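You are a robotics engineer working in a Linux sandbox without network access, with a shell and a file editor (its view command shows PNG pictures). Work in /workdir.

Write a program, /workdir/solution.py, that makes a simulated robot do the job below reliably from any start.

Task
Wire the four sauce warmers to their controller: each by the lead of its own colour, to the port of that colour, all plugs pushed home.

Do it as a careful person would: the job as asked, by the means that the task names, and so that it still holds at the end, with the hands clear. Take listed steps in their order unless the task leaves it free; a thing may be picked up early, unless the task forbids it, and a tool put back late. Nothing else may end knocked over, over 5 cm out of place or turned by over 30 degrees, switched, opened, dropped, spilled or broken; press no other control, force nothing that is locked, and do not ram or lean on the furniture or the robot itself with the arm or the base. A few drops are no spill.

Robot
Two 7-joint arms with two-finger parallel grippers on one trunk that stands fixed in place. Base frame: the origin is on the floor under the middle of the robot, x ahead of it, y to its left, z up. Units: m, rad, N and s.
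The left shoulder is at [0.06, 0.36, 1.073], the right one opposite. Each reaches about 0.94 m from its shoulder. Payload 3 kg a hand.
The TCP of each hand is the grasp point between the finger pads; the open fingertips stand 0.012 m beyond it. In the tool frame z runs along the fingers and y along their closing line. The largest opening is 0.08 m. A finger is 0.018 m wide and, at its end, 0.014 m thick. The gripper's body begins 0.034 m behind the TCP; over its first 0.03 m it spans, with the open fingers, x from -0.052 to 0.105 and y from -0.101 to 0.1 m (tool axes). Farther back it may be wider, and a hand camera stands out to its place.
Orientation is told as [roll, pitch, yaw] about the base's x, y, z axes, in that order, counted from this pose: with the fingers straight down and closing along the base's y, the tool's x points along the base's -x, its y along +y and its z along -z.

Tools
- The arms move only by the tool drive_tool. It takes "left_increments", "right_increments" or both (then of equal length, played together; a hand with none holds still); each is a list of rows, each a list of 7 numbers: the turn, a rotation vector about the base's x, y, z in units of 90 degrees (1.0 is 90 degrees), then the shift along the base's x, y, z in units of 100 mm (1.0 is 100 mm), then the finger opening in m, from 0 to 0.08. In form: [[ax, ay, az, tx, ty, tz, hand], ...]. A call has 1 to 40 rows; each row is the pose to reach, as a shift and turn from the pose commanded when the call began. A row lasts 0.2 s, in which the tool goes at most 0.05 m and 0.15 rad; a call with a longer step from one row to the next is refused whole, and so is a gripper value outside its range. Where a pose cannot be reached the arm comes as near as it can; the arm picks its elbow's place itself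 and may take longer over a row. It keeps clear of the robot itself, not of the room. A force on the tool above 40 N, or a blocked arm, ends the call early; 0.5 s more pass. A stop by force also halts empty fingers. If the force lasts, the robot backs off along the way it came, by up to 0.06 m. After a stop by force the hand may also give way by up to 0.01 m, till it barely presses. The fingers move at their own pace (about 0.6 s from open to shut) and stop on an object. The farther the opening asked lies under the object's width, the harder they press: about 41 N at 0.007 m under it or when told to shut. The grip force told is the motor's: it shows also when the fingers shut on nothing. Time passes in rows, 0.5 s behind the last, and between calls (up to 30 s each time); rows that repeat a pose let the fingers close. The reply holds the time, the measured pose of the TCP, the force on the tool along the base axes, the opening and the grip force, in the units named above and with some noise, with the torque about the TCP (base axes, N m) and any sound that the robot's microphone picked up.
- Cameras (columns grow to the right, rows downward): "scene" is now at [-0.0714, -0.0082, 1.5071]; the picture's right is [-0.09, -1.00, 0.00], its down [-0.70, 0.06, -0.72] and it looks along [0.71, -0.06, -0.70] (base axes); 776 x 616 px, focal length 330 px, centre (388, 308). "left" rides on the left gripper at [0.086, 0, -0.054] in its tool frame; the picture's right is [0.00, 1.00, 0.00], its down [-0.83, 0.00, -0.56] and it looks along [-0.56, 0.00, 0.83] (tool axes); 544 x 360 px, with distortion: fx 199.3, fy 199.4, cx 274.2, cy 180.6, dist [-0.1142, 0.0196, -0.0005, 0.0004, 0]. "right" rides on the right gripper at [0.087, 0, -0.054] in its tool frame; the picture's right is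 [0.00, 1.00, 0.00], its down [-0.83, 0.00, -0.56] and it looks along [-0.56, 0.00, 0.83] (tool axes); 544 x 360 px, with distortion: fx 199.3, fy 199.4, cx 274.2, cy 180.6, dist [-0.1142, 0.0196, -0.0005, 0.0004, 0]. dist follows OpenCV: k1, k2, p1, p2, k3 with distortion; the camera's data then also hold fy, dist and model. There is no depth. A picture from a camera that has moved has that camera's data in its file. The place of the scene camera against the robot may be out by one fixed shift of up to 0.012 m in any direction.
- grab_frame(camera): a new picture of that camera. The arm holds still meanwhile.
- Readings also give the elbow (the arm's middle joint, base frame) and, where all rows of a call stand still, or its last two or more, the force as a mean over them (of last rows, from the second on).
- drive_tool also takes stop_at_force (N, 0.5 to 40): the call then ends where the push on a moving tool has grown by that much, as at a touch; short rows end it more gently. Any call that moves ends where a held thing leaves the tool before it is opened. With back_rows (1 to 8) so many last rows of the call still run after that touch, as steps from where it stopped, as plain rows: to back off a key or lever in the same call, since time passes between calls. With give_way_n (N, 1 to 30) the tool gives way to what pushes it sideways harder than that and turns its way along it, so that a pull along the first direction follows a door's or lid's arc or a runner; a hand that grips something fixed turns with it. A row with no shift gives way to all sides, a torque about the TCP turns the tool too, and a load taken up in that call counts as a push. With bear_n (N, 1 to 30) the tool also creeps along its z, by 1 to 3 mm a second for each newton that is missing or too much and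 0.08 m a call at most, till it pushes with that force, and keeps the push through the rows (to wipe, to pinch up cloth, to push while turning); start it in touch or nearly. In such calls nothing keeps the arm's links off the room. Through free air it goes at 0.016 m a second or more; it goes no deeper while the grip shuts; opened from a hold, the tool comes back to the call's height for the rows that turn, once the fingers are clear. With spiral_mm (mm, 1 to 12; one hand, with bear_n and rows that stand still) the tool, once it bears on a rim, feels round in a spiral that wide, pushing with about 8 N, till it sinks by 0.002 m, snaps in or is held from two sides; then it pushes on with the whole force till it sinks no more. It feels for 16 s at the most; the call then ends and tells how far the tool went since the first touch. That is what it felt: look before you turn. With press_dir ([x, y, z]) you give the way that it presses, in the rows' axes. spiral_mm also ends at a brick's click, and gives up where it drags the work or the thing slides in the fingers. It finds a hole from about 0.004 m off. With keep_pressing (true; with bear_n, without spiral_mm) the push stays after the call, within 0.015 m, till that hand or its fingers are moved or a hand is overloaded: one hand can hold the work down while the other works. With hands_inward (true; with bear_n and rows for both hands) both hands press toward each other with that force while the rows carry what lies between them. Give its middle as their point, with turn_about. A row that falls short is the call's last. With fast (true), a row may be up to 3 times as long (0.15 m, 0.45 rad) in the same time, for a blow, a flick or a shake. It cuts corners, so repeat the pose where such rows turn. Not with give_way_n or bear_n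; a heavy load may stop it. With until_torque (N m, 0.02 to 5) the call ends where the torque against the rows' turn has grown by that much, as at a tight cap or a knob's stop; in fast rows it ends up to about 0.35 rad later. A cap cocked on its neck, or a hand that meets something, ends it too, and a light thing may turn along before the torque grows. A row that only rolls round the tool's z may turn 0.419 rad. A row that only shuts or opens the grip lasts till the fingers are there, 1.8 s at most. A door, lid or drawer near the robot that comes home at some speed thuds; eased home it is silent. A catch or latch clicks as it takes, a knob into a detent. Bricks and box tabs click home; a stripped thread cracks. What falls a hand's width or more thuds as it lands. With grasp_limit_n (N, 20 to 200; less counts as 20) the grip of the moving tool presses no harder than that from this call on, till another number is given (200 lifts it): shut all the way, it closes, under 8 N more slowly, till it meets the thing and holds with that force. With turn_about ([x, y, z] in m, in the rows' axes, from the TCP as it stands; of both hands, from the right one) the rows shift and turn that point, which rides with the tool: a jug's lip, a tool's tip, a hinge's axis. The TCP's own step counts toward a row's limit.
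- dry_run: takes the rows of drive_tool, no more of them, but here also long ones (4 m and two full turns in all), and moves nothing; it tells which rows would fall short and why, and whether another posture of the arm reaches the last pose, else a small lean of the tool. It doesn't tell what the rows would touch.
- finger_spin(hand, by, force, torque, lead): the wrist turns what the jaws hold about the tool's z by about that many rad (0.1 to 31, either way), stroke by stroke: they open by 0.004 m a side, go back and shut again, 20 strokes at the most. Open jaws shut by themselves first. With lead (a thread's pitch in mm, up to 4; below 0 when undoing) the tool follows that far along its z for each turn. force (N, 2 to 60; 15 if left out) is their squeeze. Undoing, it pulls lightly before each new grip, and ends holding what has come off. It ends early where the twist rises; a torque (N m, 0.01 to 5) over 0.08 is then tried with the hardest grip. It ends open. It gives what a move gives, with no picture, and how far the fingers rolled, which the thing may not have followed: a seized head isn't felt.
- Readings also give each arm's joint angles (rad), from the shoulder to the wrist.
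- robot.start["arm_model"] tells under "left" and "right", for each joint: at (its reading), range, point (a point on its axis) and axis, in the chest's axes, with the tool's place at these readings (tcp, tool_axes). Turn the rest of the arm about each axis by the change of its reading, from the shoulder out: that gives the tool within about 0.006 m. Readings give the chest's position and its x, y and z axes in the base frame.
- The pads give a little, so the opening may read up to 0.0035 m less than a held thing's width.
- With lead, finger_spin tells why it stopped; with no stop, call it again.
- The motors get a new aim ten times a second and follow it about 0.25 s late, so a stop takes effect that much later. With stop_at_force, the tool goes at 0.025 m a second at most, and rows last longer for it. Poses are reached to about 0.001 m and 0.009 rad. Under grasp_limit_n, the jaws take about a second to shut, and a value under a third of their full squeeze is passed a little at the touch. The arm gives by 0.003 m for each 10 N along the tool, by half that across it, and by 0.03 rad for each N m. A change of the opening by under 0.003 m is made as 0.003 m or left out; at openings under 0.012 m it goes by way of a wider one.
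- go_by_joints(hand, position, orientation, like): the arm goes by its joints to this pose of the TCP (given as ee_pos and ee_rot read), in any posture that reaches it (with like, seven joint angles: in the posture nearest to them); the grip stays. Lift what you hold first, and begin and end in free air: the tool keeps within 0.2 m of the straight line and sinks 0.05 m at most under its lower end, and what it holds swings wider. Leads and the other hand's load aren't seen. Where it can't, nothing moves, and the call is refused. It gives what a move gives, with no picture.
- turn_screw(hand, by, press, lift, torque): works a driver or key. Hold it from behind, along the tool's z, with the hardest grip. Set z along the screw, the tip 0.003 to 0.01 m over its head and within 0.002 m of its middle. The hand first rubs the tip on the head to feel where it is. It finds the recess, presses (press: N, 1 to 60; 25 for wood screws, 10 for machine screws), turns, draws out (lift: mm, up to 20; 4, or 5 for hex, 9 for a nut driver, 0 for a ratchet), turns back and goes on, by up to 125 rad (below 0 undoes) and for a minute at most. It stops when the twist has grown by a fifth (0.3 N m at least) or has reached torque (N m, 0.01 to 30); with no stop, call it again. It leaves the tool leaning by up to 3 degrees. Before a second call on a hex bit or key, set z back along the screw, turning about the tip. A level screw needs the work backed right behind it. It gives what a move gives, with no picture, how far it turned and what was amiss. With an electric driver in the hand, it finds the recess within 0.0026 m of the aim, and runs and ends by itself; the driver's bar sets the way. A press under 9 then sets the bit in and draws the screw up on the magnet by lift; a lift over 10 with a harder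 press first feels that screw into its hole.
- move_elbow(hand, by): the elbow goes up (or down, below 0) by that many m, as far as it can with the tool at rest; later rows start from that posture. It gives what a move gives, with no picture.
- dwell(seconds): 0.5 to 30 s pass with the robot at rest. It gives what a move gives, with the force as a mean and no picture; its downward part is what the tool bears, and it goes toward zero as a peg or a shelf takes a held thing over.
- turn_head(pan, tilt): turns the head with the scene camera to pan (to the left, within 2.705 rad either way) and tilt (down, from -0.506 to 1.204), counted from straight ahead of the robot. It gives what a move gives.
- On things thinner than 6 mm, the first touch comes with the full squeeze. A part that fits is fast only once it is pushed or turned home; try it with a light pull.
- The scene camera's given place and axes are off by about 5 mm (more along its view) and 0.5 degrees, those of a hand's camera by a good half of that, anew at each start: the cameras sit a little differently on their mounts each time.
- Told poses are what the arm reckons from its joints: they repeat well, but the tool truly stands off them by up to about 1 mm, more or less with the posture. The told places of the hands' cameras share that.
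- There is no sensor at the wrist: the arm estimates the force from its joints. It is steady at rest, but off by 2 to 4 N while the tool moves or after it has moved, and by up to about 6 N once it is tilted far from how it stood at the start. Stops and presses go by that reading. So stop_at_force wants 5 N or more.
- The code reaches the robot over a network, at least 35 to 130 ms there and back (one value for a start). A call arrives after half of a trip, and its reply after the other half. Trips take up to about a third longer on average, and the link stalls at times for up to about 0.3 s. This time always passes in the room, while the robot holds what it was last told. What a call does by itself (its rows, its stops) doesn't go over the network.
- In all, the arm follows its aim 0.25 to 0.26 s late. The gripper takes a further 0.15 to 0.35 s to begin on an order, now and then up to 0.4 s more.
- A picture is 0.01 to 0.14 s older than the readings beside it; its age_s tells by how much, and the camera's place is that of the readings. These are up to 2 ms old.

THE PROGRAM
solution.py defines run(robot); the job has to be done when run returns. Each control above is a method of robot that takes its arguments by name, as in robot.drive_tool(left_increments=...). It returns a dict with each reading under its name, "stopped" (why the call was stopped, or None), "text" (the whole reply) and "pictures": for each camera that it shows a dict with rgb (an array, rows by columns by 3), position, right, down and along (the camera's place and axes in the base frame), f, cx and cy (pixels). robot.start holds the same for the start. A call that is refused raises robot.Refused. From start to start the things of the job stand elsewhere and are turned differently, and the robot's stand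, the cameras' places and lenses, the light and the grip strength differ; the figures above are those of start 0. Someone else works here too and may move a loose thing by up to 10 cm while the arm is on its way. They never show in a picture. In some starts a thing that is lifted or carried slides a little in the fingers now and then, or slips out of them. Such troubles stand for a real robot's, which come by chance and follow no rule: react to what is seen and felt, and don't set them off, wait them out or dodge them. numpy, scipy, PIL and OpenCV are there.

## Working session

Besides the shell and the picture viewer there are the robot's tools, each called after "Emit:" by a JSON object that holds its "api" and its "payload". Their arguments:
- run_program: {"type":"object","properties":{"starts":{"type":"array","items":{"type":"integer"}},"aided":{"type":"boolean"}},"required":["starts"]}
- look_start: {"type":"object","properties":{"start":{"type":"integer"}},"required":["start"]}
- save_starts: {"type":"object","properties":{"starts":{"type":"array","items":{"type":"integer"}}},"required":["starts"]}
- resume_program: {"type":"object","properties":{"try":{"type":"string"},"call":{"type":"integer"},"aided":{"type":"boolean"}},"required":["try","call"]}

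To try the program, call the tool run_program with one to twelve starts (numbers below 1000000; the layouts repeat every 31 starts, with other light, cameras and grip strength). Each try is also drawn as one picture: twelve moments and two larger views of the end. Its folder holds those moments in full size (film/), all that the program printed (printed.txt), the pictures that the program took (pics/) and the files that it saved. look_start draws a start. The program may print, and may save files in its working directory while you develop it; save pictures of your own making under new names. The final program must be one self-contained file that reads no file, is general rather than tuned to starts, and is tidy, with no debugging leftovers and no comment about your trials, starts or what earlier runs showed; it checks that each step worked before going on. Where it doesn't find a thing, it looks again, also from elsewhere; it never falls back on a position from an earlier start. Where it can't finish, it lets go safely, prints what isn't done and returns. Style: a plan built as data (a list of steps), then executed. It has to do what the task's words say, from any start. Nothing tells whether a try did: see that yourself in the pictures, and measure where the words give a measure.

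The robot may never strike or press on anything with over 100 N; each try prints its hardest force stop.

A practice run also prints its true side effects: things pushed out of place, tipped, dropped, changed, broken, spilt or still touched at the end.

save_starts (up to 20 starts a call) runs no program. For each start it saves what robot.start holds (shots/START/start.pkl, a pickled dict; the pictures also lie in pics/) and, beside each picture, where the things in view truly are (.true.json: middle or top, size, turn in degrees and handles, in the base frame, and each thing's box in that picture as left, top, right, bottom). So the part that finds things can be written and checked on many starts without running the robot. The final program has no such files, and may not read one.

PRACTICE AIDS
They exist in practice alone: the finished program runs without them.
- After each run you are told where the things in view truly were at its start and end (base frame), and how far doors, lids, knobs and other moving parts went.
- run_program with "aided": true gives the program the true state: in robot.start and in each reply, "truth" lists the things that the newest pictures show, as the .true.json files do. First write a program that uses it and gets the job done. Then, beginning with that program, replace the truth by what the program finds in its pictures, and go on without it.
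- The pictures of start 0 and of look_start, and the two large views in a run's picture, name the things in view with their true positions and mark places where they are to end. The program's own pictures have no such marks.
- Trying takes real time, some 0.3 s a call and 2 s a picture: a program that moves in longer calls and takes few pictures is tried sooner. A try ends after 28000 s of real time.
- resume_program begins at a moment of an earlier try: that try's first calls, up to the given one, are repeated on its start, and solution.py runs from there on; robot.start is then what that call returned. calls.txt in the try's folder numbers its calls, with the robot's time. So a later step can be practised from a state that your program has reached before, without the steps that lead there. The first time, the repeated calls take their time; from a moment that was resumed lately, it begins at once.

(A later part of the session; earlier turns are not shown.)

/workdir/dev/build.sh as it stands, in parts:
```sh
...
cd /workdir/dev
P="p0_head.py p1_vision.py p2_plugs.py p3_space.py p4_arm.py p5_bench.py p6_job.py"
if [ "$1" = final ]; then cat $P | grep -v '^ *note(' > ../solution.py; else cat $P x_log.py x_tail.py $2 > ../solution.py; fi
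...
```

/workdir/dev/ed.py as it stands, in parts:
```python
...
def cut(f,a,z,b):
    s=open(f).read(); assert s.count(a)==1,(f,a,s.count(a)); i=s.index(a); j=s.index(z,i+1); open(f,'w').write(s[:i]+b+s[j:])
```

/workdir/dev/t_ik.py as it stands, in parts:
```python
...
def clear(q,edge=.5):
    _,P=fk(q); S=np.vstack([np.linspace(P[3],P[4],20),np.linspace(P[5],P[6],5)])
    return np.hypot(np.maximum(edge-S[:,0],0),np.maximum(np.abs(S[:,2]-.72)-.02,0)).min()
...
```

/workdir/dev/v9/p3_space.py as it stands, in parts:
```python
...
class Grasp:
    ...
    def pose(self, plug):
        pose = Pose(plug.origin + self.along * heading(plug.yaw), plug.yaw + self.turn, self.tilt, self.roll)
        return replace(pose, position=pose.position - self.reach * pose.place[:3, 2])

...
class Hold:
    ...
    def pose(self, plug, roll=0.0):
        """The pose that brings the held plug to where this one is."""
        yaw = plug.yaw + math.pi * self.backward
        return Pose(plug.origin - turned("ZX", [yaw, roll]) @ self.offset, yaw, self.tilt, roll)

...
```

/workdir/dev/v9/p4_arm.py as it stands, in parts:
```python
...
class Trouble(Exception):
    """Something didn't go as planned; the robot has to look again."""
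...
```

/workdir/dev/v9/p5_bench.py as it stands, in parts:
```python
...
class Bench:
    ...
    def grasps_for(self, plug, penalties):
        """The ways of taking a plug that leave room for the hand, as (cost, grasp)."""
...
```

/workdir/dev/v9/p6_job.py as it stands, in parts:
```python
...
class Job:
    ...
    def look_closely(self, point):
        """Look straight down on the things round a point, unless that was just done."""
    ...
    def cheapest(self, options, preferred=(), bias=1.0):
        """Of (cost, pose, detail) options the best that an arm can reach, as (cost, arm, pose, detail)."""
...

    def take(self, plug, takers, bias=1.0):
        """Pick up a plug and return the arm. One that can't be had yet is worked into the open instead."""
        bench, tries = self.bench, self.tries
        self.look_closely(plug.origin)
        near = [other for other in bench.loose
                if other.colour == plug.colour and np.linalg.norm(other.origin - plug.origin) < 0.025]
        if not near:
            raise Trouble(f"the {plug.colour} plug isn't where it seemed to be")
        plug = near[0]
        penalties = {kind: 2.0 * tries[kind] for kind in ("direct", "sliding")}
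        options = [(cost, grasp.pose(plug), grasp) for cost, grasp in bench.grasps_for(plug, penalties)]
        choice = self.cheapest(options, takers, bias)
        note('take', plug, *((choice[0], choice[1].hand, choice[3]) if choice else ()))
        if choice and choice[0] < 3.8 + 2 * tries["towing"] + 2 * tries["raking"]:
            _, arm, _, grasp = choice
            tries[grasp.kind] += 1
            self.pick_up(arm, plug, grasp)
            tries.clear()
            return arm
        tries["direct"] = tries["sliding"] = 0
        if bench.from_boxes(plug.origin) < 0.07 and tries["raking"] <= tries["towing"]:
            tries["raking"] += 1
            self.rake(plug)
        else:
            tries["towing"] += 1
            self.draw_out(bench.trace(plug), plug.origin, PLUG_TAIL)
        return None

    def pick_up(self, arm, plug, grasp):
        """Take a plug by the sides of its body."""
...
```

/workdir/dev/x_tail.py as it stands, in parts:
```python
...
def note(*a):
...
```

```bash
cd /workdir/dev; cat p3_space.py p4_arm.py
```

```text
# ---------------------------------------------------------------- room for the hand

@dataclass(frozen=True)
class Pose:
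    """A pose of the tool. Tilt swings the fingers ahead; roll turns it about the heading."""
    position: np.ndarray
    yaw: float
    tilt: float = TILT
    roll: float = 0.0

    @property
    def place(self):
        return frame(turned("ZXY", [self.yaw, self.roll, -self.tilt]) @ FINGERS_DOWN, self.position)

    def moved_to(self, place):
        """The pose of a frame of the tool, with the count of turns nearest to this one's."""
        yaw, roll, pitch = Rotation.from_matrix(place[:3, :3] @ FINGERS_DOWN).as_euler("ZXY")
        return Pose(place[:3, 3], self.yaw + wrap(yaw - self.yaw), -pitch, roll)

    def swung(self, pivot, rotation_vector):
        swing = Rotation.from_rotvec(rotation_vector).as_matrix()
        return self.moved_to(frame(swing, pivot - swing @ pivot) @ self.place)

    def shifted(self, ahead=0.0, left=0.0, up=0.0):
        shift = ahead * heading(self.yaw) + left * leftward(self.yaw) + up * UP
        return replace(self, position=self.position + shift)

    def at_height(self, z):
        return self.shifted(up=z - self.position[2])

    def steps_to(self, goal, stride, turn=0.13):
        """Evenly spaced poses up to the goal."""
        first, last = (np.array([*pose.position, pose.yaw, pose.tilt, pose.roll]) for pose in (self, goal))
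        change = last - first
        count = math.ceil(max(np.linalg.norm(change[:3]) / stride, np.linalg.norm(change[3:]) / turn, 1))
        return [Pose(state[:3], *state[3:]) for state in np.linspace(first, last, count + 1)[1:]]


def hand_points():
    """Points over the gripper's body, its camera and the wrist, in the tool frame."""
    points = [grid([0.075, 0.093, 0.11], [-0.02, 0.0, 0.02], [-0.04, -0.06, -0.08])]
    for y in np.linspace(-0.102, 0.102, 21):
        front = np.interp(abs(y), [0.018, 0.102], [-0.052, -0.021])
        back = np.interp(abs(y), [0.03, 0.102], [0.032, 0.021])
        points.append(grid(np.linspace(front, back, 5), [y], [-0.034]))
        points.append(grid([front, back], [y], [-0.055, -0.075, -0.1]))
    for angle in np.arange(12) * math.pi / 6:
        points.append(grid([0.05 * math.cos(angle)], [0.05 * math.sin(angle)], [-0.11, -0.14]))
    return np.vstack(points)


HAND_POINTS = hand_points()


@functools.lru_cache(maxsize=64)
def finger_points(opening):
    """Points over both fingers, in the tool frame."""
    tips = grid([-0.009, 0.009], opening / 2 + np.array([0.0, 0.014]), [FINGERTIP, 0.006, 0.0, -0.01])
    roots = grid([-0.011, 0.011], [opening / 2 + 0.027], [-0.024])
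    one = np.vstack([tips, roots])
    return np.vstack([one, one * [1, -1, 1]])


def hand_at(poses, opening):
    """Points over the whole hand at each of these poses, in the base frame."""
    points = np.vstack([HAND_POINTS, finger_points(opening)])
    return np.array([carry(pose.place, points) for pose in poses])


def outside_by(excess):
    """Distance from a solid, given how far points lie beyond each of its bounds."""
    return np.linalg.norm(np.maximum(excess, 0), axis=-1) + np.minimum(excess.max(-1), 0)


def distance_from_box(box, points):
    local = carry(np.linalg.inv(box.place), points) + SOCKET_HEIGHT * UP
    depth, width = WARMER_SIZE if box.is_warmer else CONTROLLER_SIZE
    half = np.array([depth, width, BASE_HEIGHT]) / 2
    distance = outside_by(np.abs(local - half * [1, 0, 1]) - half)
    if box.is_warmer:
        from_axis = np.hypot(local[..., 0] - POT_SETBACK, local[..., 1])
        for radius, top in POT:
            distance = np.minimum(distance, outside_by(np.stack([from_axis - radius, local[..., 2] - top], -1)))
    return distance


def distance_from_plug(plug, points):
    local = carry(np.linalg.inv(plug.place), points)
    return outside_by(np.abs(local) - [PLUG_TIP, PLUG_HALF_WIDTH, PLUG_HALF_WIDTH])


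def plug_corners(plug):
    """Corner points round a plug, in the base frame."""
    return carry(plug.place, grid([-PLUG_TAIL, PLUG_TIP], [-0.008, 0.008], [-0.008, 0.008]))


def plug_body(plug):
    """The corners of a plug's square body, with a margin for blur."""
    return carry(plug.place, grid([-0.016, 0.016], [-0.009, 0.009], [-0.0065, 0.0075]))


def box_outlines(box):
    """Corner points of each convex part of a box, in the base frame."""
    depth, width = WARMER_SIZE if box.is_warmer else CONTROLLER_SIZE
    parts = [grid([0, depth], [-width / 2, width / 2], [0.004, BASE_HEIGHT])]
    if box.is_warmer:
        (radius, top), _ = POT
        ring = [heading(angle) * (radius + 0.004) + [POT_SETBACK, 0, 0] for angle in np.arange(12) * math.pi / 6]
        parts.append(np.vstack([ring + BASE_HEIGHT * UP, ring + top * UP]))
    return [carry(box.place, part - SOCKET_HEIGHT * UP) for part in parts]


def footprint(box):
    """Points over the middle of a box's base, in the base frame."""
    depth, width = WARMER_SIZE if box.is_warmer else CONTROLLER_SIZE
    return carry(box.place, grid(depth * np.linspace(0.1, 0.9, 5), width * np.linspace(-0.4, 0.4, 5), [0.0]))


def skirt(warmer):
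    """Points where a lead would lie against the front and the sides of a warmer, in the base frame."""
    depth, half = WARMER_SIZE[0], WARMER_SIZE[1] / 2 + LEAD_RADIUS
    corners = np.array([[depth, -half, 0], [-LEAD_RADIUS, -half, 0], [-LEAD_RADIUS, half, 0], [depth, half, 0]])
    points = np.vstack([np.linspace(start, end, 120) for start, end in zip(corners, corners[1:])])
    return carry(warmer.place, points + (LEAD_RADIUS - SOCKET_HEIGHT) * UP)


@dataclass(frozen=True)
class Grasp:
    """A way to take a plug or a lead off the table."""
    along: float = 0.0          # where the fingers meet it, from its middle toward the pin
    turn: float = 0.0           # of the hand against it; it swings into line as the fingers shut
    tilt: float = TILT
    roll: float = 0.0
    clearance: float = 0.001    # of the fingertips over what it lies on
    entry: float = 0.0          # how far along from there they come down, to push a covering lead off

    @property
    def kind(self):
        return "sliding" if self.entry else "direct"

    @property
    def opening(self):
        return FINGER_GAP * (1 + abs(math.tan(self.turn)))

    @property
    def backward(self):
        return math.cos(self.turn) < 0

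    @property
    def reach(self):
        """How far beyond the TCP the plug's axis comes to lie."""
        place = Pose(np.zeros(3), 0.0, self.tilt, self.roll).place
        lowest = carry(place, finger_points(self.opening))[:, 2].min()
        return (self.clearance - PLUG_HALF_WIDTH - lowest) / -place[2, 2]

    def pose(self, plug):
        pose = Pose(plug.origin + self.along * heading(plug.yaw), plug.yaw + self.turn, self.tilt, self.roll)
        return replace(pose, position=pose.position - self.reach * pose.place[:3, 2])

    def entry_pose(self, plug):
        return replace(self, along=self.along + self.entry).pose(plug)


@dataclass(frozen=True)
class Hold:
    """How a plug sits in the fingers."""
    colour: str
    offset: np.ndarray          # of its middle from the TCP: ahead, left, up
    tilt: float                 # of the tool when the plug is level
    backward: bool = False      # the pin points at the camera
    sure: bool = True           # the plug can't have moved since it was last seen
    least_opening: float = 0.009    # at less than this, it has slipped out

    def pose(self, plug, roll=0.0):
        """The pose that brings the held plug to where this one is."""
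        yaw = plug.yaw + math.pi * self.backward
        return Pose(plug.origin - turned("ZX", [yaw, roll]) @ self.offset, yaw, self.tilt, roll)

    def plug(self, pose):
        """Where the held plug is at a pose of the hand."""
        origin = pose.position + turned("ZX", [pose.yaw, pose.roll]) @ self.offset
        return Plug(self.colour, origin, pose.yaw + math.pi * self.backward)

    def corrected(self, rise, pitch, share):
        """The hold of a plug whose front has risen and whose pin points up; a share of that is tilted away."""
        offset = self.offset + UP * (rise - PLUG_HALF_LENGTH * pitch + PLUG_TIP * (1 - share) * pitch)
        return replace(self, offset=turned("y", share * pitch) @ offset, tilt=self.tilt - share * pitch)


def plain_hold(colour):
    """The hold that the plain grasp gives."""
    return Hold(colour, Grasp().reach * np.array([math.sin(TILT), 0.0, -math.cos(TILT)]), TILT)


# ---------------------------------------------------------------- arms

class Trouble(Exception):
    """Something didn't go as planned; the robot has to look again."""


class Arm:
    """One arm with its gripper and its camera."""

    def __init__(self, robot, hand):
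        self.robot, self.hand, self.side = robot, hand, SIDE[hand]
        self.shoulder, self.easy_yaw = SHOULDER * [1, self.side, 1], EASY_YAW * self.side
        self.eye = Eye(robot.start, hand)
        self.pose = Pose(np.zeros(3), 0.0)
        self.read(robot.start)
        self.asked_opening = min(self.opening, 0.08)
        self.hold = None            # how it holds a plug, if it does
        self.rest_joints = None     # its posture when it first stood at rest

    def read(self, reply):
        self.pose = self.pose.moved_to(told_tool(reply, self.hand))
        self.opening = reply[self.hand + "_opening"]
        self.force = np.array(reply[self.hand + "_wrist_force"])
        self.joints = np.array(reply[self.hand + "_joint angles"])

    @property
    def is_holding(self):
        return self.hold is not None and self.opening > self.hold.least_opening

    def unwound(self, pose):
        """The same pose, with the count of turns that suits the wrist."""
        return replace(pose, yaw=self.easy_yaw + wrap(pose.yaw - self.easy_yaw))

    def winding(self, pose):
        """Roughly how far the wrist is turned from the middle of its range at this pose."""
        ahead, left, _ = pose.position - self.shoulder
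        return self.unwound(pose).yaw - self.easy_yaw - 0.5 * math.atan2(left, ahead)

    def eased(self, pose):
        """The pose, turned back a little if the wrist is near the end of its range."""
        winding = self.winding(pose)
        return replace(pose, yaw=pose.yaw - winding + np.clip(winding, -2.75, 2.75))

    def spare_reach(self, pose):
        """Roughly how much farther the arm could stretch at this pose; below zero it falls short."""
        if abs(self.winding(pose)) > 2.9:
            return -1.0
        along = pose.place[:3, 2]
        wrist = pose.position - 0.207 * along - self.shoulder
        return 0.712 - math.hypot(wrist @ along, np.linalg.norm(np.cross(wrist, along)) - 0.088)

    def within_reach(self, pose):
        """The pose, drawn toward the shoulder as far as it has to be."""
        inward = (self.shoulder - pose.position) * [1, 1, 0]
        nearer = [replace(pose, position=pose.position + share * inward) for share in np.arange(0, 0.4, 0.01)]
        return next((pose for pose in nearer if self.spare_reach(pose) > 0.01), pose)

    def can_follow(self, corners, stride=0.3):
        """Whether the arm could go through these poses from where it is."""
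        try:
            reply = self.robot.dry_run(**self.rows(self.path(corners, stride, 0.8)))
        except self.robot.Refused:
            return False
        return f"{self.hand} hand would fall short" not in reply

    def path(self, corners, stride, turn=0.13):
        """Poses along straight legs from the present pose through these."""
        corners = [self.unwound(pose) for pose in corners]
        legs = zip([self.pose, *corners], corners)
        return [pose for start, goal in legs for pose in start.steps_to(goal, stride, turn)]

    def rows(self, poses):
        """The increments that lead from the present pose through these."""
        start = self.pose.place
        rows = []
        for pose in poses:
            turn = Rotation.from_matrix(pose.place[:3, :3] @ start[:3, :3].T).as_rotvec() / (math.pi / 2)
            shift = (pose.position - self.pose.position) / 0.1
            rows.append([float(value) for value in (*turn, *shift, self.asked_opening)])
        return {self.hand + "_increments": rows}

    def drive(self, poses, **options):
        try:
            reply = self.robot.drive_tool(**self.rows(poses), **options)
        except self.robot.Refused as refusal:
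            raise Trouble(f"a move of the {self.hand} arm was refused: {refusal}")
        self.read(reply)
        return reply

    def follow(self, goal, stride, **options):
        """Move straight to a pose. Returns why the arm was stopped, if it was."""
        goal = self.unwound(goal)
        while True:
            poses = self.path([goal], stride)
            batch = poses[:20]
            stopped = self.drive(batch, **options)["stopped"]
            if stopped:
                return stopped
            if np.linalg.norm(self.pose.position - batch[-1].position) > 0.008 or abs(self.pose.yaw - batch[-1].yaw) > 0.08:
                raise Trouble(f"the {self.hand} arm fell short")
            if len(batch) == len(poses):
                return None

    def go(self, goal, stride=0.04):
        """Move through free air."""
        stopped = self.follow(goal, stride)
        if stopped:
            raise Trouble(f"the {self.hand} arm was stopped: {stopped}")

    def feel(self, goal, force=8.0, enough=0.001, stride=0.004):
        """Move gently toward a pose till something is touched. Returns how far off it still is.

        The force reading jumps at times, so a stop counts only if the hand gets no farther.
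        """
        off = math.inf
        for _ in range(6):
            stopped = self.follow(goal, stride, stop_at_force=force)
            before, off = off, np.linalg.norm(goal.position - self.pose.position)
            if not stopped or off < enough or before - off < 0.002 or np.linalg.norm(self.force) > 10:
                break
        return off

    def touch(self, goal, doubt):
        """Go down till the table is touched; that may be short of the goal by up to the doubt."""
        return self.feel(goal.shifted(up=doubt), 6.0) < 0.003 and self.feel(goal, 6.0, doubt, 0.001) < doubt

    def haul(self, goal):
        """Move with a lead in tow, and slacken it if it catches on something."""
        start = self.pose
        for _ in range(2):
            stopped = self.follow(goal, 0.02, stop_at_force=10.0)
            if self.hold and not self.is_holding:
                raise Trouble(f"the {self.hold.colour} plug slipped out of the fingers")
            if not stopped:
                return
            note('haul stop', self.force, self.opening)
            if np.linalg.norm(self.force) > 9:
                break
        self.go(self.pose.steps_to(start, 0.03, 0.3)[0], 0.02)
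        raise Trouble(f"the {self.hand} hand or its lead is caught")

    def nudge(self, shift):
        """Shift the aim as it stands, and let the arm settle."""
        return self.drive([replace(self.pose, position=self.pose.position + shift)] * 2)

    def twist(self, hold, shift, angles):
        """Shift the aim likewise, while rolling to and fro about the held plug's axis."""
        plug, corners = hold.plug(self.pose), []
        strokes = round(2 * TWIST / np.ptp(angles))
        for count, angle in enumerate([*angles * strokes, 0.0]):
            pose = hold.pose(replace(plug, origin=plug.origin + shift * (1.0 if count else 0.5)), self.pose.roll + angle)
            corners += [replace(pose, tilt=self.pose.tilt)] * 2
        return self.drive(self.path(corners, 0.01, 0.145))

    def shake(self):
        """Shake the hand from side to side, so that whatever clings to a hanging lead slides off."""
        self.drive([replace(self.pose, position=self.pose.position + [0.0, 0.05 * swing, 0.0])
                    for swing in (1, -1, 1, -1, 1, -1, 0, 0)], fast=True)

    def grip(self, opening):
        self.asked_opening = opening
        self.drive([self.pose] * 2)

    def straighten(self):
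        """At the resting place, undo any drift of the arm's posture."""
        if self.rest_joints is None:
            self.rest_joints = self.joints
        elif np.abs(self.joints - self.rest_joints).max() > 0.6:
            note('straighten', self.joints, self.rest_joints)
            with contextlib.suppress(self.robot.Refused):
                self.read(self.robot.go_by_joints(hand=self.hand, position=self.pose.position.tolist(),
                                                  orientation=[0.0, 0.0, 0.0], like=self.rest_joints.tolist()))

    def look(self):
        picture = self.robot.grab_frame(camera=self.hand)["pictures"][self.hand]
        return View(picture, self.eye, self.opening)
```

```bash
cd /workdir/dev; cat notes.sh; ./notes.sh 054_start116 | head -70 | cut -c1-220; cat e_res.py
```

```text
#!/bin/bash
# notes.sh run [regex-to-drop]
grep -v "^  #" /workdir/runs/$1/log.txt | grep -v "^   " | grep -Ev "^(box|carry|hover|hold|probe|slip|level|straighten|STEP (cal|surv|feel)|table${2:+|$2})" | sed -E 's/ 747\.[0-9]\]/]/g; s/ p-?[0-9]+\.[0-9]//g; s/\.[0-9] / /g; s/\.[0-9]\]/]/g; s/  +/ /g; s/\[ /[/g' | cut -c1-190
STEP set_aside yellow @33 p12
set aside left yellow[549 186 746] y253 yellow[591. 173 746] y254 @38 p14
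take yellow[549 185 746] y253 0.6362 left G(a0 u0.00 t0.30 r0.00 c1 e0) @42 p15
hoisted P[610. 387. 1440.] y-109 t0.17 r0.43 [0 1 -2] @53 p16
put yellow[675. 632 746] y86 0.0000 0.0000 @60 p16
set aside left yellow[581 621 746] y107 yellow[677 634 746] y100 @71 p18
STEP set_aside red @71 p18
set aside right red[550 -8 746] y89 red[591 -17 746] y86 @71 p18
take red[551 -9. 746] y90 0.3789 right G(a0 u0.00 t0.30 r0.00 c1 e0) @75 p19
hoisted P[610. -208. 1441.] y88 t0.32 r-0.45 [2. 1 -1] @86 p20
put red[675. -627 746] y-86 0.0000 0.0000 @93 p20
set aside right red[568 -587 746] y250 red[677 -625 746] y257 @104 p22
STEP free_lead green @104 p22
pinned [733 -333 774] y6 0.0561 @104 p22
take green[547. -161 746] y182 0.5523 left G(a0 u0.00 t0.30 r0.00 c1 e0) @110 p23
knob P[810. -326. 878.] y7 t0.20 r-0.00 0.0194 @123 p24
tipped P[830. -324. 884.] y6 t0.05 r-0.00 [-7 -3 2] 0.0194 @124 p24
put green[597. -42 746] y-86 0.0000 0.0000 @131 p24
pinned None -0.5100 @142 p26
STEP free_lead blue @142 p26
pinned None -0.5100 @142 p26
STEP wire green @142 p26
fetch the green warmer green[567 -34 746] y232 green[687 97 746] y71 | way green[687 97 746] y71 @146 p27
take green[687 96 746] y70 1.7988 left G(a0 u0.00 t0.15 r-0.23 c1 e0) @150 p28
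put green[610. 78. 746] y29 0.0000 0.0000 @157 p29
TROUBLE found no loose green plug @171 p33
TROUBLE found no loose green plug @179 p37
TROUBLE found no loose green plug @187 p41
TROUBLE found no loose green plug @195 p45
TROUBLE found no loose green plug @203 p49
TROUBLE found no loose green plug @211 p53
TROUBLE found no loose green plug @219 p57
TROUBLE found no loose green plug @227 p61
TROUBLE found no loose green plug @235 p65
TROUBLE found no loose green plug @243 p69
TROUBLE found no loose green plug @251 p73

def resumed_job(spy):
    start = dict(spy.start); start['pictures'] = {}
    for h in HANDS:
        rep = spy.grab_frame(camera=h); pics = {**start['pictures'], **rep['pictures']}; start.update(rep); start['pictures'] = pics
    spy.start = start; spy.last.update(start)
    job = Job(spy); b = job.bench
    for arm in job.arms: job.rise(arm)
    job.stand_clear(); job.calibrate(); job.survey(); job.surveyed = False
    T = [t for h in HANDS for t in spy.grab_frame(camera=h)['truth']]
    b.filled = {s for c in COLOURS for s in (Socket(CONTROLLER, c), Socket(c, c))
                if any(t['name'] == c + ' plug' and np.linalg.norm(t['centre'] - b.plug_at(s).origin) < 0.012 for t in T)}
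    b.home = set(b.filled); b.felt_home = set(b.filled); log('filled', *map(str, b.filled))
    return job
```

```bash
cd /workdir/dev; ls ../runs/056_start116/ ../runs/056_start116/pics | head -30; sed -n 1,140p p1_vision.py
```

```text
../runs/056_start116/:
calls.txt
film
film.png
log.txt
p001__scene.pkl
p002__right.pkl
p003__right.pkl
pics
printed.txt
solution.py

../runs/056_start116/pics:
196_scene.json
196_scene.png
197_right.json
197_right.png
199_right.json
199_right.png
# ---------------------------------------------------------------- cameras

def picture_frame(picture):
    axes = np.column_stack([picture[key] for key in ("right", "down", "along")])
    return frame(Rotation.from_matrix(axes).as_matrix(), picture["position"])


class Eye:
    """What is known of one hand camera: its place on the tool and its colour cast."""

    def __init__(self, readings, hand):
        camera = picture_frame(readings["pictures"][hand])
        self.told_mount = np.linalg.inv(told_tool(readings, hand)) @ camera
        self.mount = self.told_mount
        self.cast = np.zeros(2)


def sample(image, pixels):
    """Bilinear samples of an image; zero outside it."""
    flat = np.ascontiguousarray(pixels, np.float32).reshape(-1, pixels.shape[-2], 2)
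    return cv2.remap(image, flat, None, cv2.INTER_LINEAR).reshape(pixels.shape[:-1])


class View:
    """One picture of a hand camera, with maps of what each pixel shows."""

    def __init__(self, picture, eye, opening):
        self.picture, self.eye, self.opening = picture, eye, opening
        self.tool = picture_frame(picture) @ np.linalg.inv(eye.told_mount)
        self.camera = self.tool @ eye.mount
        rgb = cv2.GaussianBlur(picture["rgb"].astype(np.float32), (0, 0), 0.6)
        logs = np.log(rgb + 5.0)
        self.chroma = logs[..., :2] - logs[..., 1:]
        self.maps = {"light": np.log(rgb.mean(2) + 10.0)}
        for colour in COLOURS:
            self.maps[colour] = self.likeness(colour, WOOD * (0.4 if colour == "blue" else 1.0), 0.25, 0.75)
            self.maps[colour + " lead"] = self.likeness(colour, WOOD, 0.15, 0.45)
        self.maps["any"] = np.max([self.maps[colour] for colour in COLOURS], axis=0)
        self.clear = self.past_the_hand()

    def likeness(self, colour, plain, least, full):
        """How much each pixel is of this colour rather than of the plain one, 0 to 1."""
        way = COLOURS[colour] - plain
        off = self.chroma - (self.eye.cast + plain).astype(np.float32)
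        along = off @ way / (way @ way)
        across = np.abs(off @ [way[1], -way[0]]) / (way @ way)
        pure = ramp(across / np.maximum(along, 0.3), 0.9, 0.55)
        return (ramp(along, least, full) * pure).astype(np.float32)

    def past_the_hand(self):
        """1 where the view isn't blocked by the camera's own hand."""
        clear = np.ones(self.chroma.shape[:2], np.float32)
        half = self.opening / 2
        for side in (1, -1):
            pad = grid([-0.0095, 0.0095], side * (half + np.array([0.0, 0.0135])), [-0.008, 0.0095])
            root = grid([-0.011, 0.011], side * (half + np.array([0.008, 0.028])), [-0.026, -0.04])
            neck = grid([-0.010, 0.010], side * (half + np.array([0.005, 0.0145])), [-0.007])
            for part in (pad, np.vstack([neck, root])):
                self.blank(clear, carry(self.tool, part))
        rim = self.project(carry(self.tool, grid([0.016], np.linspace(-0.11, 0.11, 23), [-0.030])))
        width, height = clear.shape[::-1]
        body = np.vstack([[0, rim[0, 1]], rim, [width, rim[-1, 1]], [width, height], [0, height]])
        cv2.fillPoly(clear, [np.round(body).astype(np.int32)], 0.0)
        return clear

    def blank(self, mask, corners):
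        """Zero a mask where a convex solid covers the picture."""
        corners = corners[(corners - self.camera[:3, 3]) @ self.camera[:3, 2] > 0.02]
        if len(corners) > 2:
            halfway = (corners[:, None] + corners).reshape(-1, 3) / 2
            pixels = np.clip(self.project(halfway), -2000, 2000).astype(np.float32)
            cv2.fillConvexPoly(mask, np.round(cv2.convexHull(pixels)).astype(np.int32), 0.0)

    def without(self, solids):
        """The same view with these convex solids masked out."""
        view = copy.copy(self)
        view.clear = self.clear.copy()
        for corners in solids:
            self.blank(view.clear, corners)
        return view

    def seen_from(self, tool):
        """The same view, as if the tool had stood in this frame."""
        view = copy.copy(self)
        view.tool, view.camera = tool, tool @ self.eye.mount
        return view

    def project(self, points, camera=None):
        camera = self.camera if camera is None else camera
        local = (np.asarray(points) - camera[:3, 3]) @ camera[:3, :3]
        depth = np.maximum(local[..., 2], 1e-3)
        x, y = np.clip(local[..., 0] / depth, -4, 4), np.clip(local[..., 1] / depth, -4, 4)
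        k1, k2, p1, p2, k3 = self.picture.get("dist", np.zeros(5))
        r2 = x * x + y * y
        radial = 1 + r2 * (k1 + r2 * (k2 + r2 * k3))
        u = x * radial + 2 * p1 * x * y + p2 * (r2 + 2 * x * x)
        v = y * radial + 2 * p2 * x * y + p1 * (r2 + 2 * y * y)
        fx, fy = self.picture["f"], self.picture.get("fy", self.picture["f"])
        return np.stack([fx * u + self.picture["cx"], fy * v + self.picture["cy"]], -1)

    def look_up(self, name, points):
        """A map's values at points in space, and whether the points are in view."""
        pixels = self.project(points)
        return sample(self.maps[name], pixels), sample(self.clear, pixels) > 0.99


def measure_cast(view, table_z):
    """The camera's colour cast, from the table top right ahead of it."""
    x, y = view.camera[:2, 3]
    patch = grid(x + np.linspace(0.06, 0.17, 23), y + np.linspace(-0.2, 0.2, 41), [table_z])
    pixels = view.project(patch)
    chroma = [np.median(sample(np.ascontiguousarray(view.chroma[..., k]), pixels)) for k in (0, 1)]
    return np.clip(np.array(chroma) - WOOD, -0.12, 0.12)


# ---------------------------------------------------------------- fitting edges

@dataclass
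class Edges:
    """Points on the edges of a model; each map rises in the direction `rise`."""
    points: list = field(default_factory=list)
    along: list = field(default_factory=list)
    rise: list = field(default_factory=list)
    maps: list = field(default_factory=list)

    def add(self, point, along, rise, name):
        self.points.append(point)
        self.along.append(along)
        self.rise.append(rise)
        self.maps.append(name)

    def line(self, start, end, rise, name, count):
        start, end = np.array(start), np.array(end)
        for point in np.linspace(start, end, count):
            self.add(point, (end - start) / np.linalg.norm(end - start), rise, name)


def trace_edges(view, edges, place, reach, camera=None, masked=True):
    """Where the picture shows each edge point: pixel, normal, and whether it was found."""
    points = np.array(edges.points)
```

```bash
cd /workdir/dev; for s in 91 102 100 115; do echo "== $s"; ./notes.sh 054_start$s "seat|set aside|pinned" | sed -n '/STEP wire blue/,/STEP bring_over/p' | head -28 | cut -c1-170; done
```

```text
== 91
STEP wire blue @242 p46
fetch the blue port blue[717 -9] y277 blue[671 -5] y281 | way blue[671 -5] y281 @251 p49
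take blue[671 -5] y281 0.3450 left G(a0 u0.00 t0.30 r0.23 c1 e0) @253 p49
put blue[610. -15] y-86 0.0059 0.0000 @260 p50
fetch the blue port blue[718 -10] y277 blue[609 -14] y273 | way @273 p53
take blue[718 -10] y277 1.5457 left G(a-5 u0.00 t0.00 r0.33 c1 e0) @275 p53
opening 0.0000 @282 p54
TROUBLE the fingers didn't shut on the blue plug @283 p54
fetch the blue port blue[731 -7] y290 blue[609 -14] y273 | way blue[609 -14] y273 @291 p57
take blue[609 -16] y273 1.7400 left G(a0 u0.00 t0.30 r0.00 c1 e-24) @295 p58
put blue[597. -30] y-86 0.0000 0.0000 @304 p59
fetch the blue port blue[730 -6] y289 blue[596 -28] y273 | way @318 p62
take blue[730 -6] y289 @318 p62
rake P[743. 17. 758.] y15 t0.30 r0.00 -0.0119 @318 p62
TROUBLE there is no room behind the blue plug @318 p62
fetch the blue port blue[731. -7. ] y290 blue[597. -28. ] y274 | way @325 p65
take blue[731. -7. ] y290 @325 p65
tow 2.6523 left P[643. 216. 752.] y291 t0.00 r0.00 53 P[643. 426. 767.] y291 t0.00 r0.00 @327 p65
pinched 0.0027 [642 216 752] @333 p65
fetch the blue port blue[689 187] y280 blue[606 179. ] y270 | way blue[606 179. ] y270 @346 p68
take blue[689 187] y280 0.3450 left G(a0 u0.00 t0.30 r0.23 c1 e0) @347 p68
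TROUBLE a blue plug hangs over the table's edge @386 p76
start over the blue port [0 0. 0] @394 p80
hoisted P[470. 9. 1441.] y-0 t0.76 r-0.00 [-3 0 2] @413 p80
put blue[727. -677. ] y-86 0.0000 0.0000 @421 p80
fetch the blue port blue[726 -675 ] y272 blue[553 -661 ] y246 | way @439 p85
take blue[726 -675 ] y272 0.0000 right G(a0 u0.00 t0.30 r0.00 c1 e0) @440 p85
fetch the blue warmer blue[577 -497 ] y271 | way @480 p92
== 102
STEP wire blue @263 p48
fetch the blue port blue[762 34 746] y287 blue[645 69 746] y281 | way blue[645 69 746] y281 @271 p51
take blue[644 70 746] y282 0.0000 left G(a0 u0.00 t0.30 r0.00 c1 e0) @274 p52
put blue[636. 63 746] y-86 0.0488 0.0000 @281 p53
fetch the blue port blue[762 36. 746] y289 blue[636 60 746] y273 | way @295 p56
take blue[762 36. 746] y289 @295 p56
rake P[776. 59. 757.] y11 t0.30 r0.00 -0.0143 @295 p56
TROUBLE there is no room behind the blue plug @295 p56
fetch the blue port blue[762 36 746] y289 blue[636 60 746] y273 | way @302 p59
take blue[762 36 746] y289 @302 p59
tow 2.7711 left P[707. 305. 751.] y360 t0.00 r0.00 65 P[602. 486. 766.] y360 t0.00 r0.00 @303 p59
pinched 0.0031 [707 304 752] @309 p59
fetch the blue port blue[700 231. 746] y300 blue[601. 243 746] y283 | way blue[601. 243 746] y283 @322 p62
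take blue[700 231. 746] y300 0.3450 left G(a0 u0.00 t0.30 r0.23 c1 e0) @323 p62
TROUBLE a blue plug hangs over the table's edge @363 p70
start over the blue port [0 0 0] @371 p74
hoisted P[522. 103. 1441.] y-3 t0.75 r0.02 [-1 -1 -3] @389 p74
put blue[779. -581 746] y-86 0.0000 0.0000 @397 p74
fetch the blue port blue[780 -581 746] y276 blue[626. -519 746] y252 | way @411 p77
take blue[780 -581 746] y276 0.0000 right G(a0 u0.00 t0.30 r0.00 c1 e0) @412 p77
TROUBLE the right arm fell short @424 p78
put blue[701. 33 746] y0 0.0000 0.0000 @424 p78
fetch the blue port blue[703 28 746] y33 blue[635 -390 746] y280 | way @439 p81
take blue[703 28 746] y33 0.1800 left G(a0 u0.00 t0.30 r-0.12 c1 e0) @440 p81
fetch the blue warmer blue[634 -381 746] y283 | way @478 p88
take blue[634 -381 746] y283 0.0000 right G(a0 u0.00 t0.30 r0.00 c1 e0) @479 p88
STEP bring_over yellow @508 p92
STEP wire blue @812 p134
== 100
STEP wire blue @240 p44
fetch the blue port blue[770. 162 746] y331 blue[594. 82 746] y277 | way blue[594. 82 746] y277 @248 p47
take blue[594 82 746] y275 0.0000 left G(a0 u0.00 t0.30 r0.00 c1 e0) @251 p48
put blue[571. 81 746] y-86 0.0725 0.0000 @258 p49
fetch the blue port blue[768 162 746] y333 blue[570 80 746] y275 | way @272 p52
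take blue[768 162 746] y333 @272 p52
rake P[774. 186. 759.] y31 t0.30 r-0.17 -0.0173 @272 p52
TROUBLE there is no room behind the blue plug @272 p52
fetch the blue port blue[769 163. 746] y332 blue[570 80 746] y275 | way @279 p55
take blue[769 163. 746] y332 @279 p55
tow 1.6371 left P[687. 213. 751.] y335 t0.00 r0.00 17 P[527. 213. 766.] y335 t0.00 r0.00 @280 p55
pinched 0.0026 [687. 213 751] @286 p55
fetch the blue port blue[615 174 746] y340 blue[569 83 746] y304 | way blue[569 83 746] y304 @299 p58
take blue[615 174 746] y340 0.0000 left G(a0 u0.00 t0.30 r0.00 c1 e0) @300 p58
fetch the blue warmer blue[629 -3 746] y343 | way @338 p65
take blue[629 -3 746] y343 2.0278 right G(a-10 u0.00 t0.30 r0.00 c5 e0) @339 p65
STEP bring_over yellow @371 p69
STEP wire blue @700 p128
STEP wire yellow @700 p128
STEP wire red @700 p128
STEP recover @700 p128
STEP park <<run_path>.Arm object at 0x7efe9e1a9e80> @700 p128
STEP park <<run_path>.Arm object at 0x7efe9e1c6d50> @702 p128
== 115
STEP wire blue @221 p42
fetch the blue port blue[685. 180 746] y274 blue[670 143 746] y296 | way blue[670 143 746] y296 @230 p45
take blue[670 143 746] y296 0.9300 left G(a0 u-0.45 t0.15 r0.23 c1 e0) @231 p45
put blue[601. 25 746] y-86 0.0074 0.0000 @238 p46
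fetch the blue port blue[733 127 746] y303 blue[600 25 746] y276 | way blue[600 25 746] y276 @251 p49
take blue[600 25 746] y275 0.0000 left G(a0 u0.00 t0.30 r0.00 c1 e0) @254 p50
put blue[588. 10 746] y-86 0.0220 0.0000 @261 p51
fetch the blue port blue[736. 125 746] y314 blue[588 10. 746] y275 | way blue[588 10. 746] y275 @275 p54
take blue[588 9 746] y274 0.0000 left G(a0 u0.00 t0.30 r0.00 c1 e0) @278 p55
put blue[588. -4 746] y-86 0.0220 0.0000 @285 p56
fetch the blue port blue[736 125 746] y319 blue[588 -2 746] y275 | way @299 p59
take blue[736 125 746] y319 @299 p59
rake P[735. 148. 762.] y37 t0.38 r-0.34 -0.0045 @299 p59
TROUBLE there is no room behind the blue plug @299 p59
fetch the blue port blue[736 125. 746] y318 blue[588 -2 746] y275 | way @306 p62
take blue[736 125. 746] y318 @306 p62
tow 1.6134 left P[660. 183. 751.] y341 t0.00 r0.00 17 P[544. 152. 766.] y341 t0.00 r0.00 @307 p62
pinched 0.0023 [659 183 752] @313 p62
fetch the blue port blue[637 130 746] y347 blue[586 1 746] y304 | way blue[586 1 746] y304 @326 p65
take blue[637 130 746] y347 0.0000 left G(a0 u0.00 t0.30 r0.00 c1 e0) @327 p65
fetch the blue warmer blue[606 -59. 746] y323 | way @366 p72
take blue[606 -59. 746] y323 0.0000 right G(a0 u0.00 t0.30 r0.00 c1 e0) @367 p72
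STEP bring_over yellow @398 p76
STEP wire blue @703 p129
STEP wire yellow @703 p129
STEP wire red @703 p129
STEP recover @703 p129
STEP park <<run_path>.Arm object at 0x7fbc72af1e80> @703 p129
```

```bash
cd /workdir/runs; grep -h "^hold" 054_start*/log.txt | awk '{print $0}' | head -12 | cut -c1-100; grep -B7 "properly" 054_start*/log.txt | grep -v "  #" | grep -E "take|hover|hold|slip|TROUBLE" | cut -c5-170
```

```text
hold [ 2.4  0.  -8.2] 0.0125 @49 p16
hold [ 2.7 -0.  -8.4] 0.0125 @86 p22
hold [ -0.9  -0.  -15.1] 0.0127 @121 p26
hold [  0.4  -0.  -15. ] 0.0127 @157 p30
hold [  3.4  -0.  -12.1] 0.0122 @178 p34
hold [ 2.9  0.  -8.4] 0.0125 @216 p41
hold [ 2.8 -0.  -8.4] 0.0125 @258 p49
hold [ 2.6 -0.  -8.4] 0.0125 @307 p59
hold [ 14.    0.  -12.3] 0.0122 @346 p66
hold [ 2.5 -0.  -8.8] 0.0125 @391 p75
hold [ 2.3 -0.  -9. ] 0.0122 @435 p82
hold [ 2.7 -0.  -8.8] 0.0125 @475 p89
start100/log.txt-slip -0.0083 0.0008 0.0125 @532 p96
start100/log.txt:TROUBLE the red plug isn't properly in the fingers @532 p96
start100/log.txt-slip -0.0082 -0.0002 0.0125 @622 p113
start100/log.txt:TROUBLE the red plug isn't properly in the fingers @622 p113
start115/log.txt-slip 0.0085 -0.0015 0.0126 @421 p82
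start115/log.txt:TROUBLE the yellow plug isn't properly in the fingers @421 p82
start115/log.txt-slip -0.0081 0.0000 0.0124 @486 p95
start115/log.txt:TROUBLE the yellow plug isn't properly in the fingers @486 p95
start92/log.txt-slip -0.0092 -0.0007 0.0122 @391 p76
start92/log.txt:TROUBLE the yellow plug isn't properly in the fingers @391 p76
start97/log.txt-slip 0.0098 0.0078 0.0125 @557 p89
start97/log.txt:TROUBLE the red plug isn't properly in the fingers @557 p89
```

```bash
cd /workdir/dev; cat t_held2.py | head -50; cat t_pics.py
```

```text
from t_replay import *
O=[];L=[]
for a in sys.argv[1:]:
    run,ns=a.split(':')
    for n in ns.split(','):
        d=pic(run,int(n)); im=d['pictures'][d['cam']]['rgb'][165:305,224:324]
        O.append((255*(cv2.resize(im,None,fx=2.6,fy=2.6,interpolation=cv2.INTER_CUBIC)/255.)**.75).astype(np.uint8)); L.append(run[9:]+' '+n)
mont(O,6,'/workdir/dev/a.png',L)
from t_common import *
O=[];L=[]
for a in sys.argv[1:]:
    run,ns=a.split(':')
    for n in ns.split(','):
        d=rd(glob.glob(f'/workdir/runs/{run}/p{int(n):03d}_*')[0]); O.append(d['pictures'][d['cam']]['rgb']); L.append(run[4:]+' '+n)
mont(O,3,'/workdir/dev/a.png',L)
```

```bash
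cd /workdir/dev; PYTHONPATH=. python3 t_held2.py 054_start100:96,113 054_start115:82,95 054_start92:76 054_start97:89 2>&1 | tail -3
```

```text
    eyes[h].cast=measure_cast(mkview(ov,eyes),.74)
    ^^
ModuleNotFoundError: No module named 'cv2'
```

View /workdir/dev/a.png

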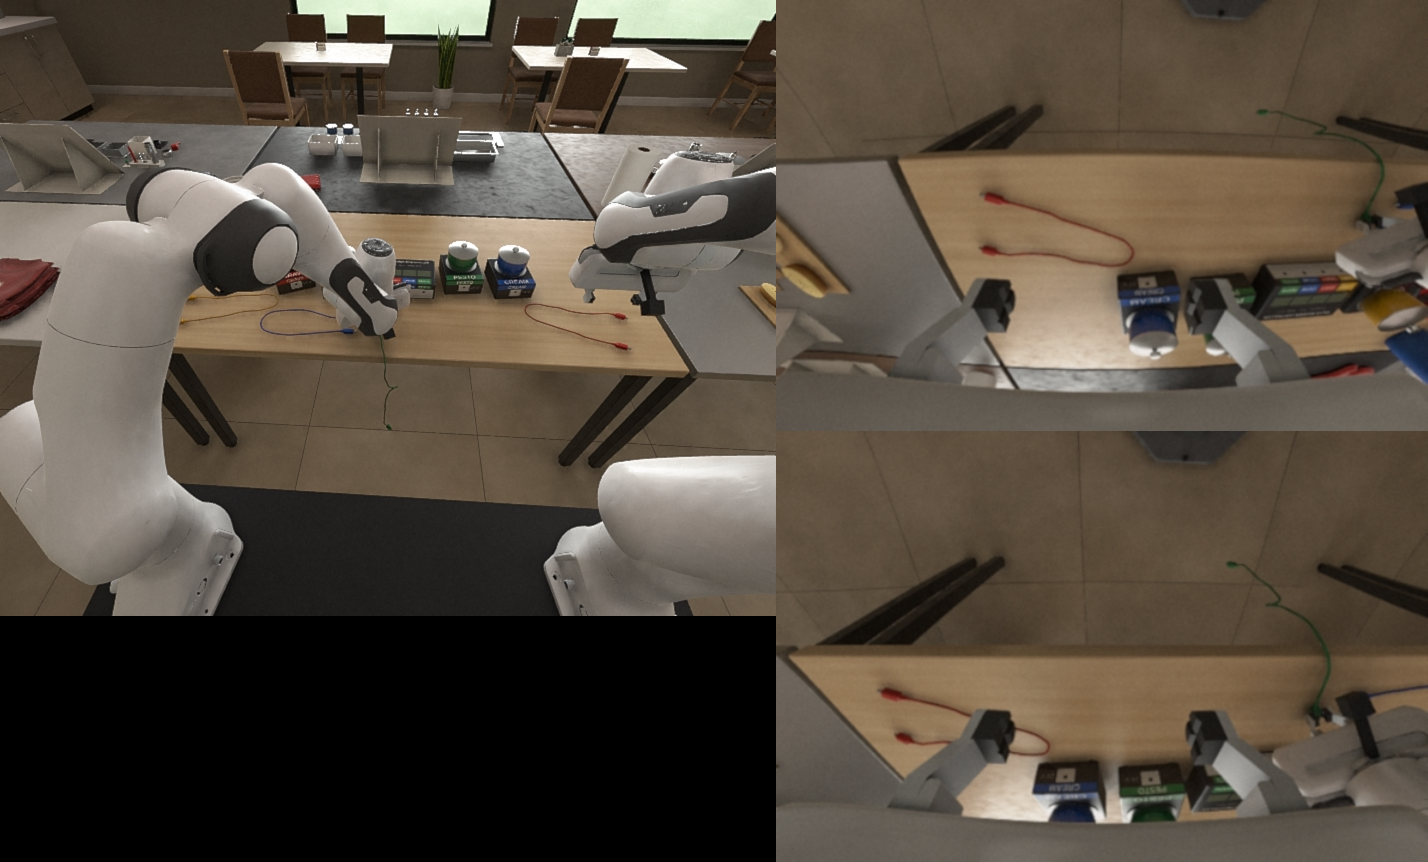

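```bash
cd /workdir/dev; python3 t_held2.py 054_start100:96,113 054_start115:82,95 054_start92:76 054_start97:89 2>&1 | tail -3
```

```text
(no output)
```

View /workdir/dev/a.png

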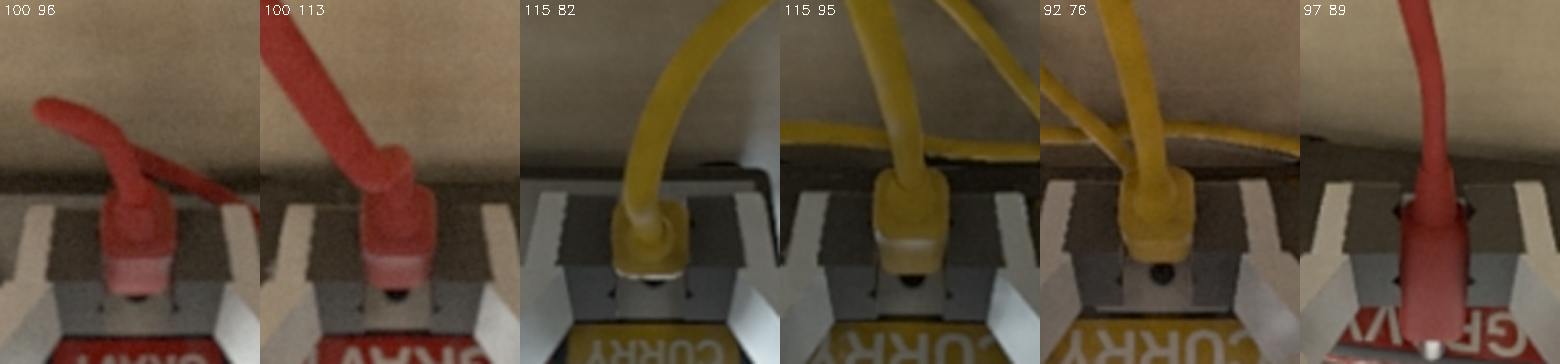

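```bash
cd /workdir/dev; cat ed.py; cat > m1.py <<'EOF'
from ed import *
f='p6_job.py'
cut(f,'    def take(self, plug, takers, bias=1.0):','        tries["direct"] = tries["sliding"] = 0\n','''    def plan_grasp(self, plug, takers, bias=1.0):
        """Look at a plug from near by. Returns it as seen there, and the arm and the grasp if it can be had."""
        bench, tries = self.bench, self.tries
        self.look_closely(plug.origin)
        near = [other for other in bench.loose
                if other.colour == plug.colour and np.linalg.norm(other.origin - plug.origin) < 0.025]
        if not near:
            raise Trouble(f"the {plug.colour} plug isn't where it seemed to be")
        plug = near[0]
        penalties = {kind: 2.0 * tries[kind] for kind in ("direct", "sliding")}
        options = [(cost, grasp.pose(plug), grasp) for cost, grasp in bench.grasps_for(plug, penalties)]
        cost, arm, _, grasp = self.cheapest(options, takers, bias) or (math.inf, None, None, None)
        note('grasp', plug, cost, arm and arm.hand, grasp)
        return (plug, arm, grasp) if cost < 3.8 + 2 * tries["towing"] + 2 * tries["raking"] else (plug, None, None)

    def take(self, plug, takers, bias=1.0):
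        """Pick up a plug and return the arm. One that can't be had yet is worked into the open instead."""
        bench, tries = self.bench, self.tries
        plug, arm, grasp = self.plan_grasp(plug, takers, bias)
        if arm:
            tries[grasp.kind] += 1
            self.pick_up(arm, plug, grasp)
            tries.clear()
            return arm
''')
EOF
sed -n 1,20p ed.py >/dev/null
```

```text
def sub(f,a,b):
    s=open(f).read(); assert s.count(a)==1,(f,a[:80],s.count(a)); open(f,'w').write(s.replace(a,b))
def cut(f,a,z,b):
    s=open(f).read(); assert s.count(a)==1,(f,a,s.count(a)); i=s.index(a); j=s.index(z,i+1); open(f,'w').write(s[:i]+b+s[j:])
```

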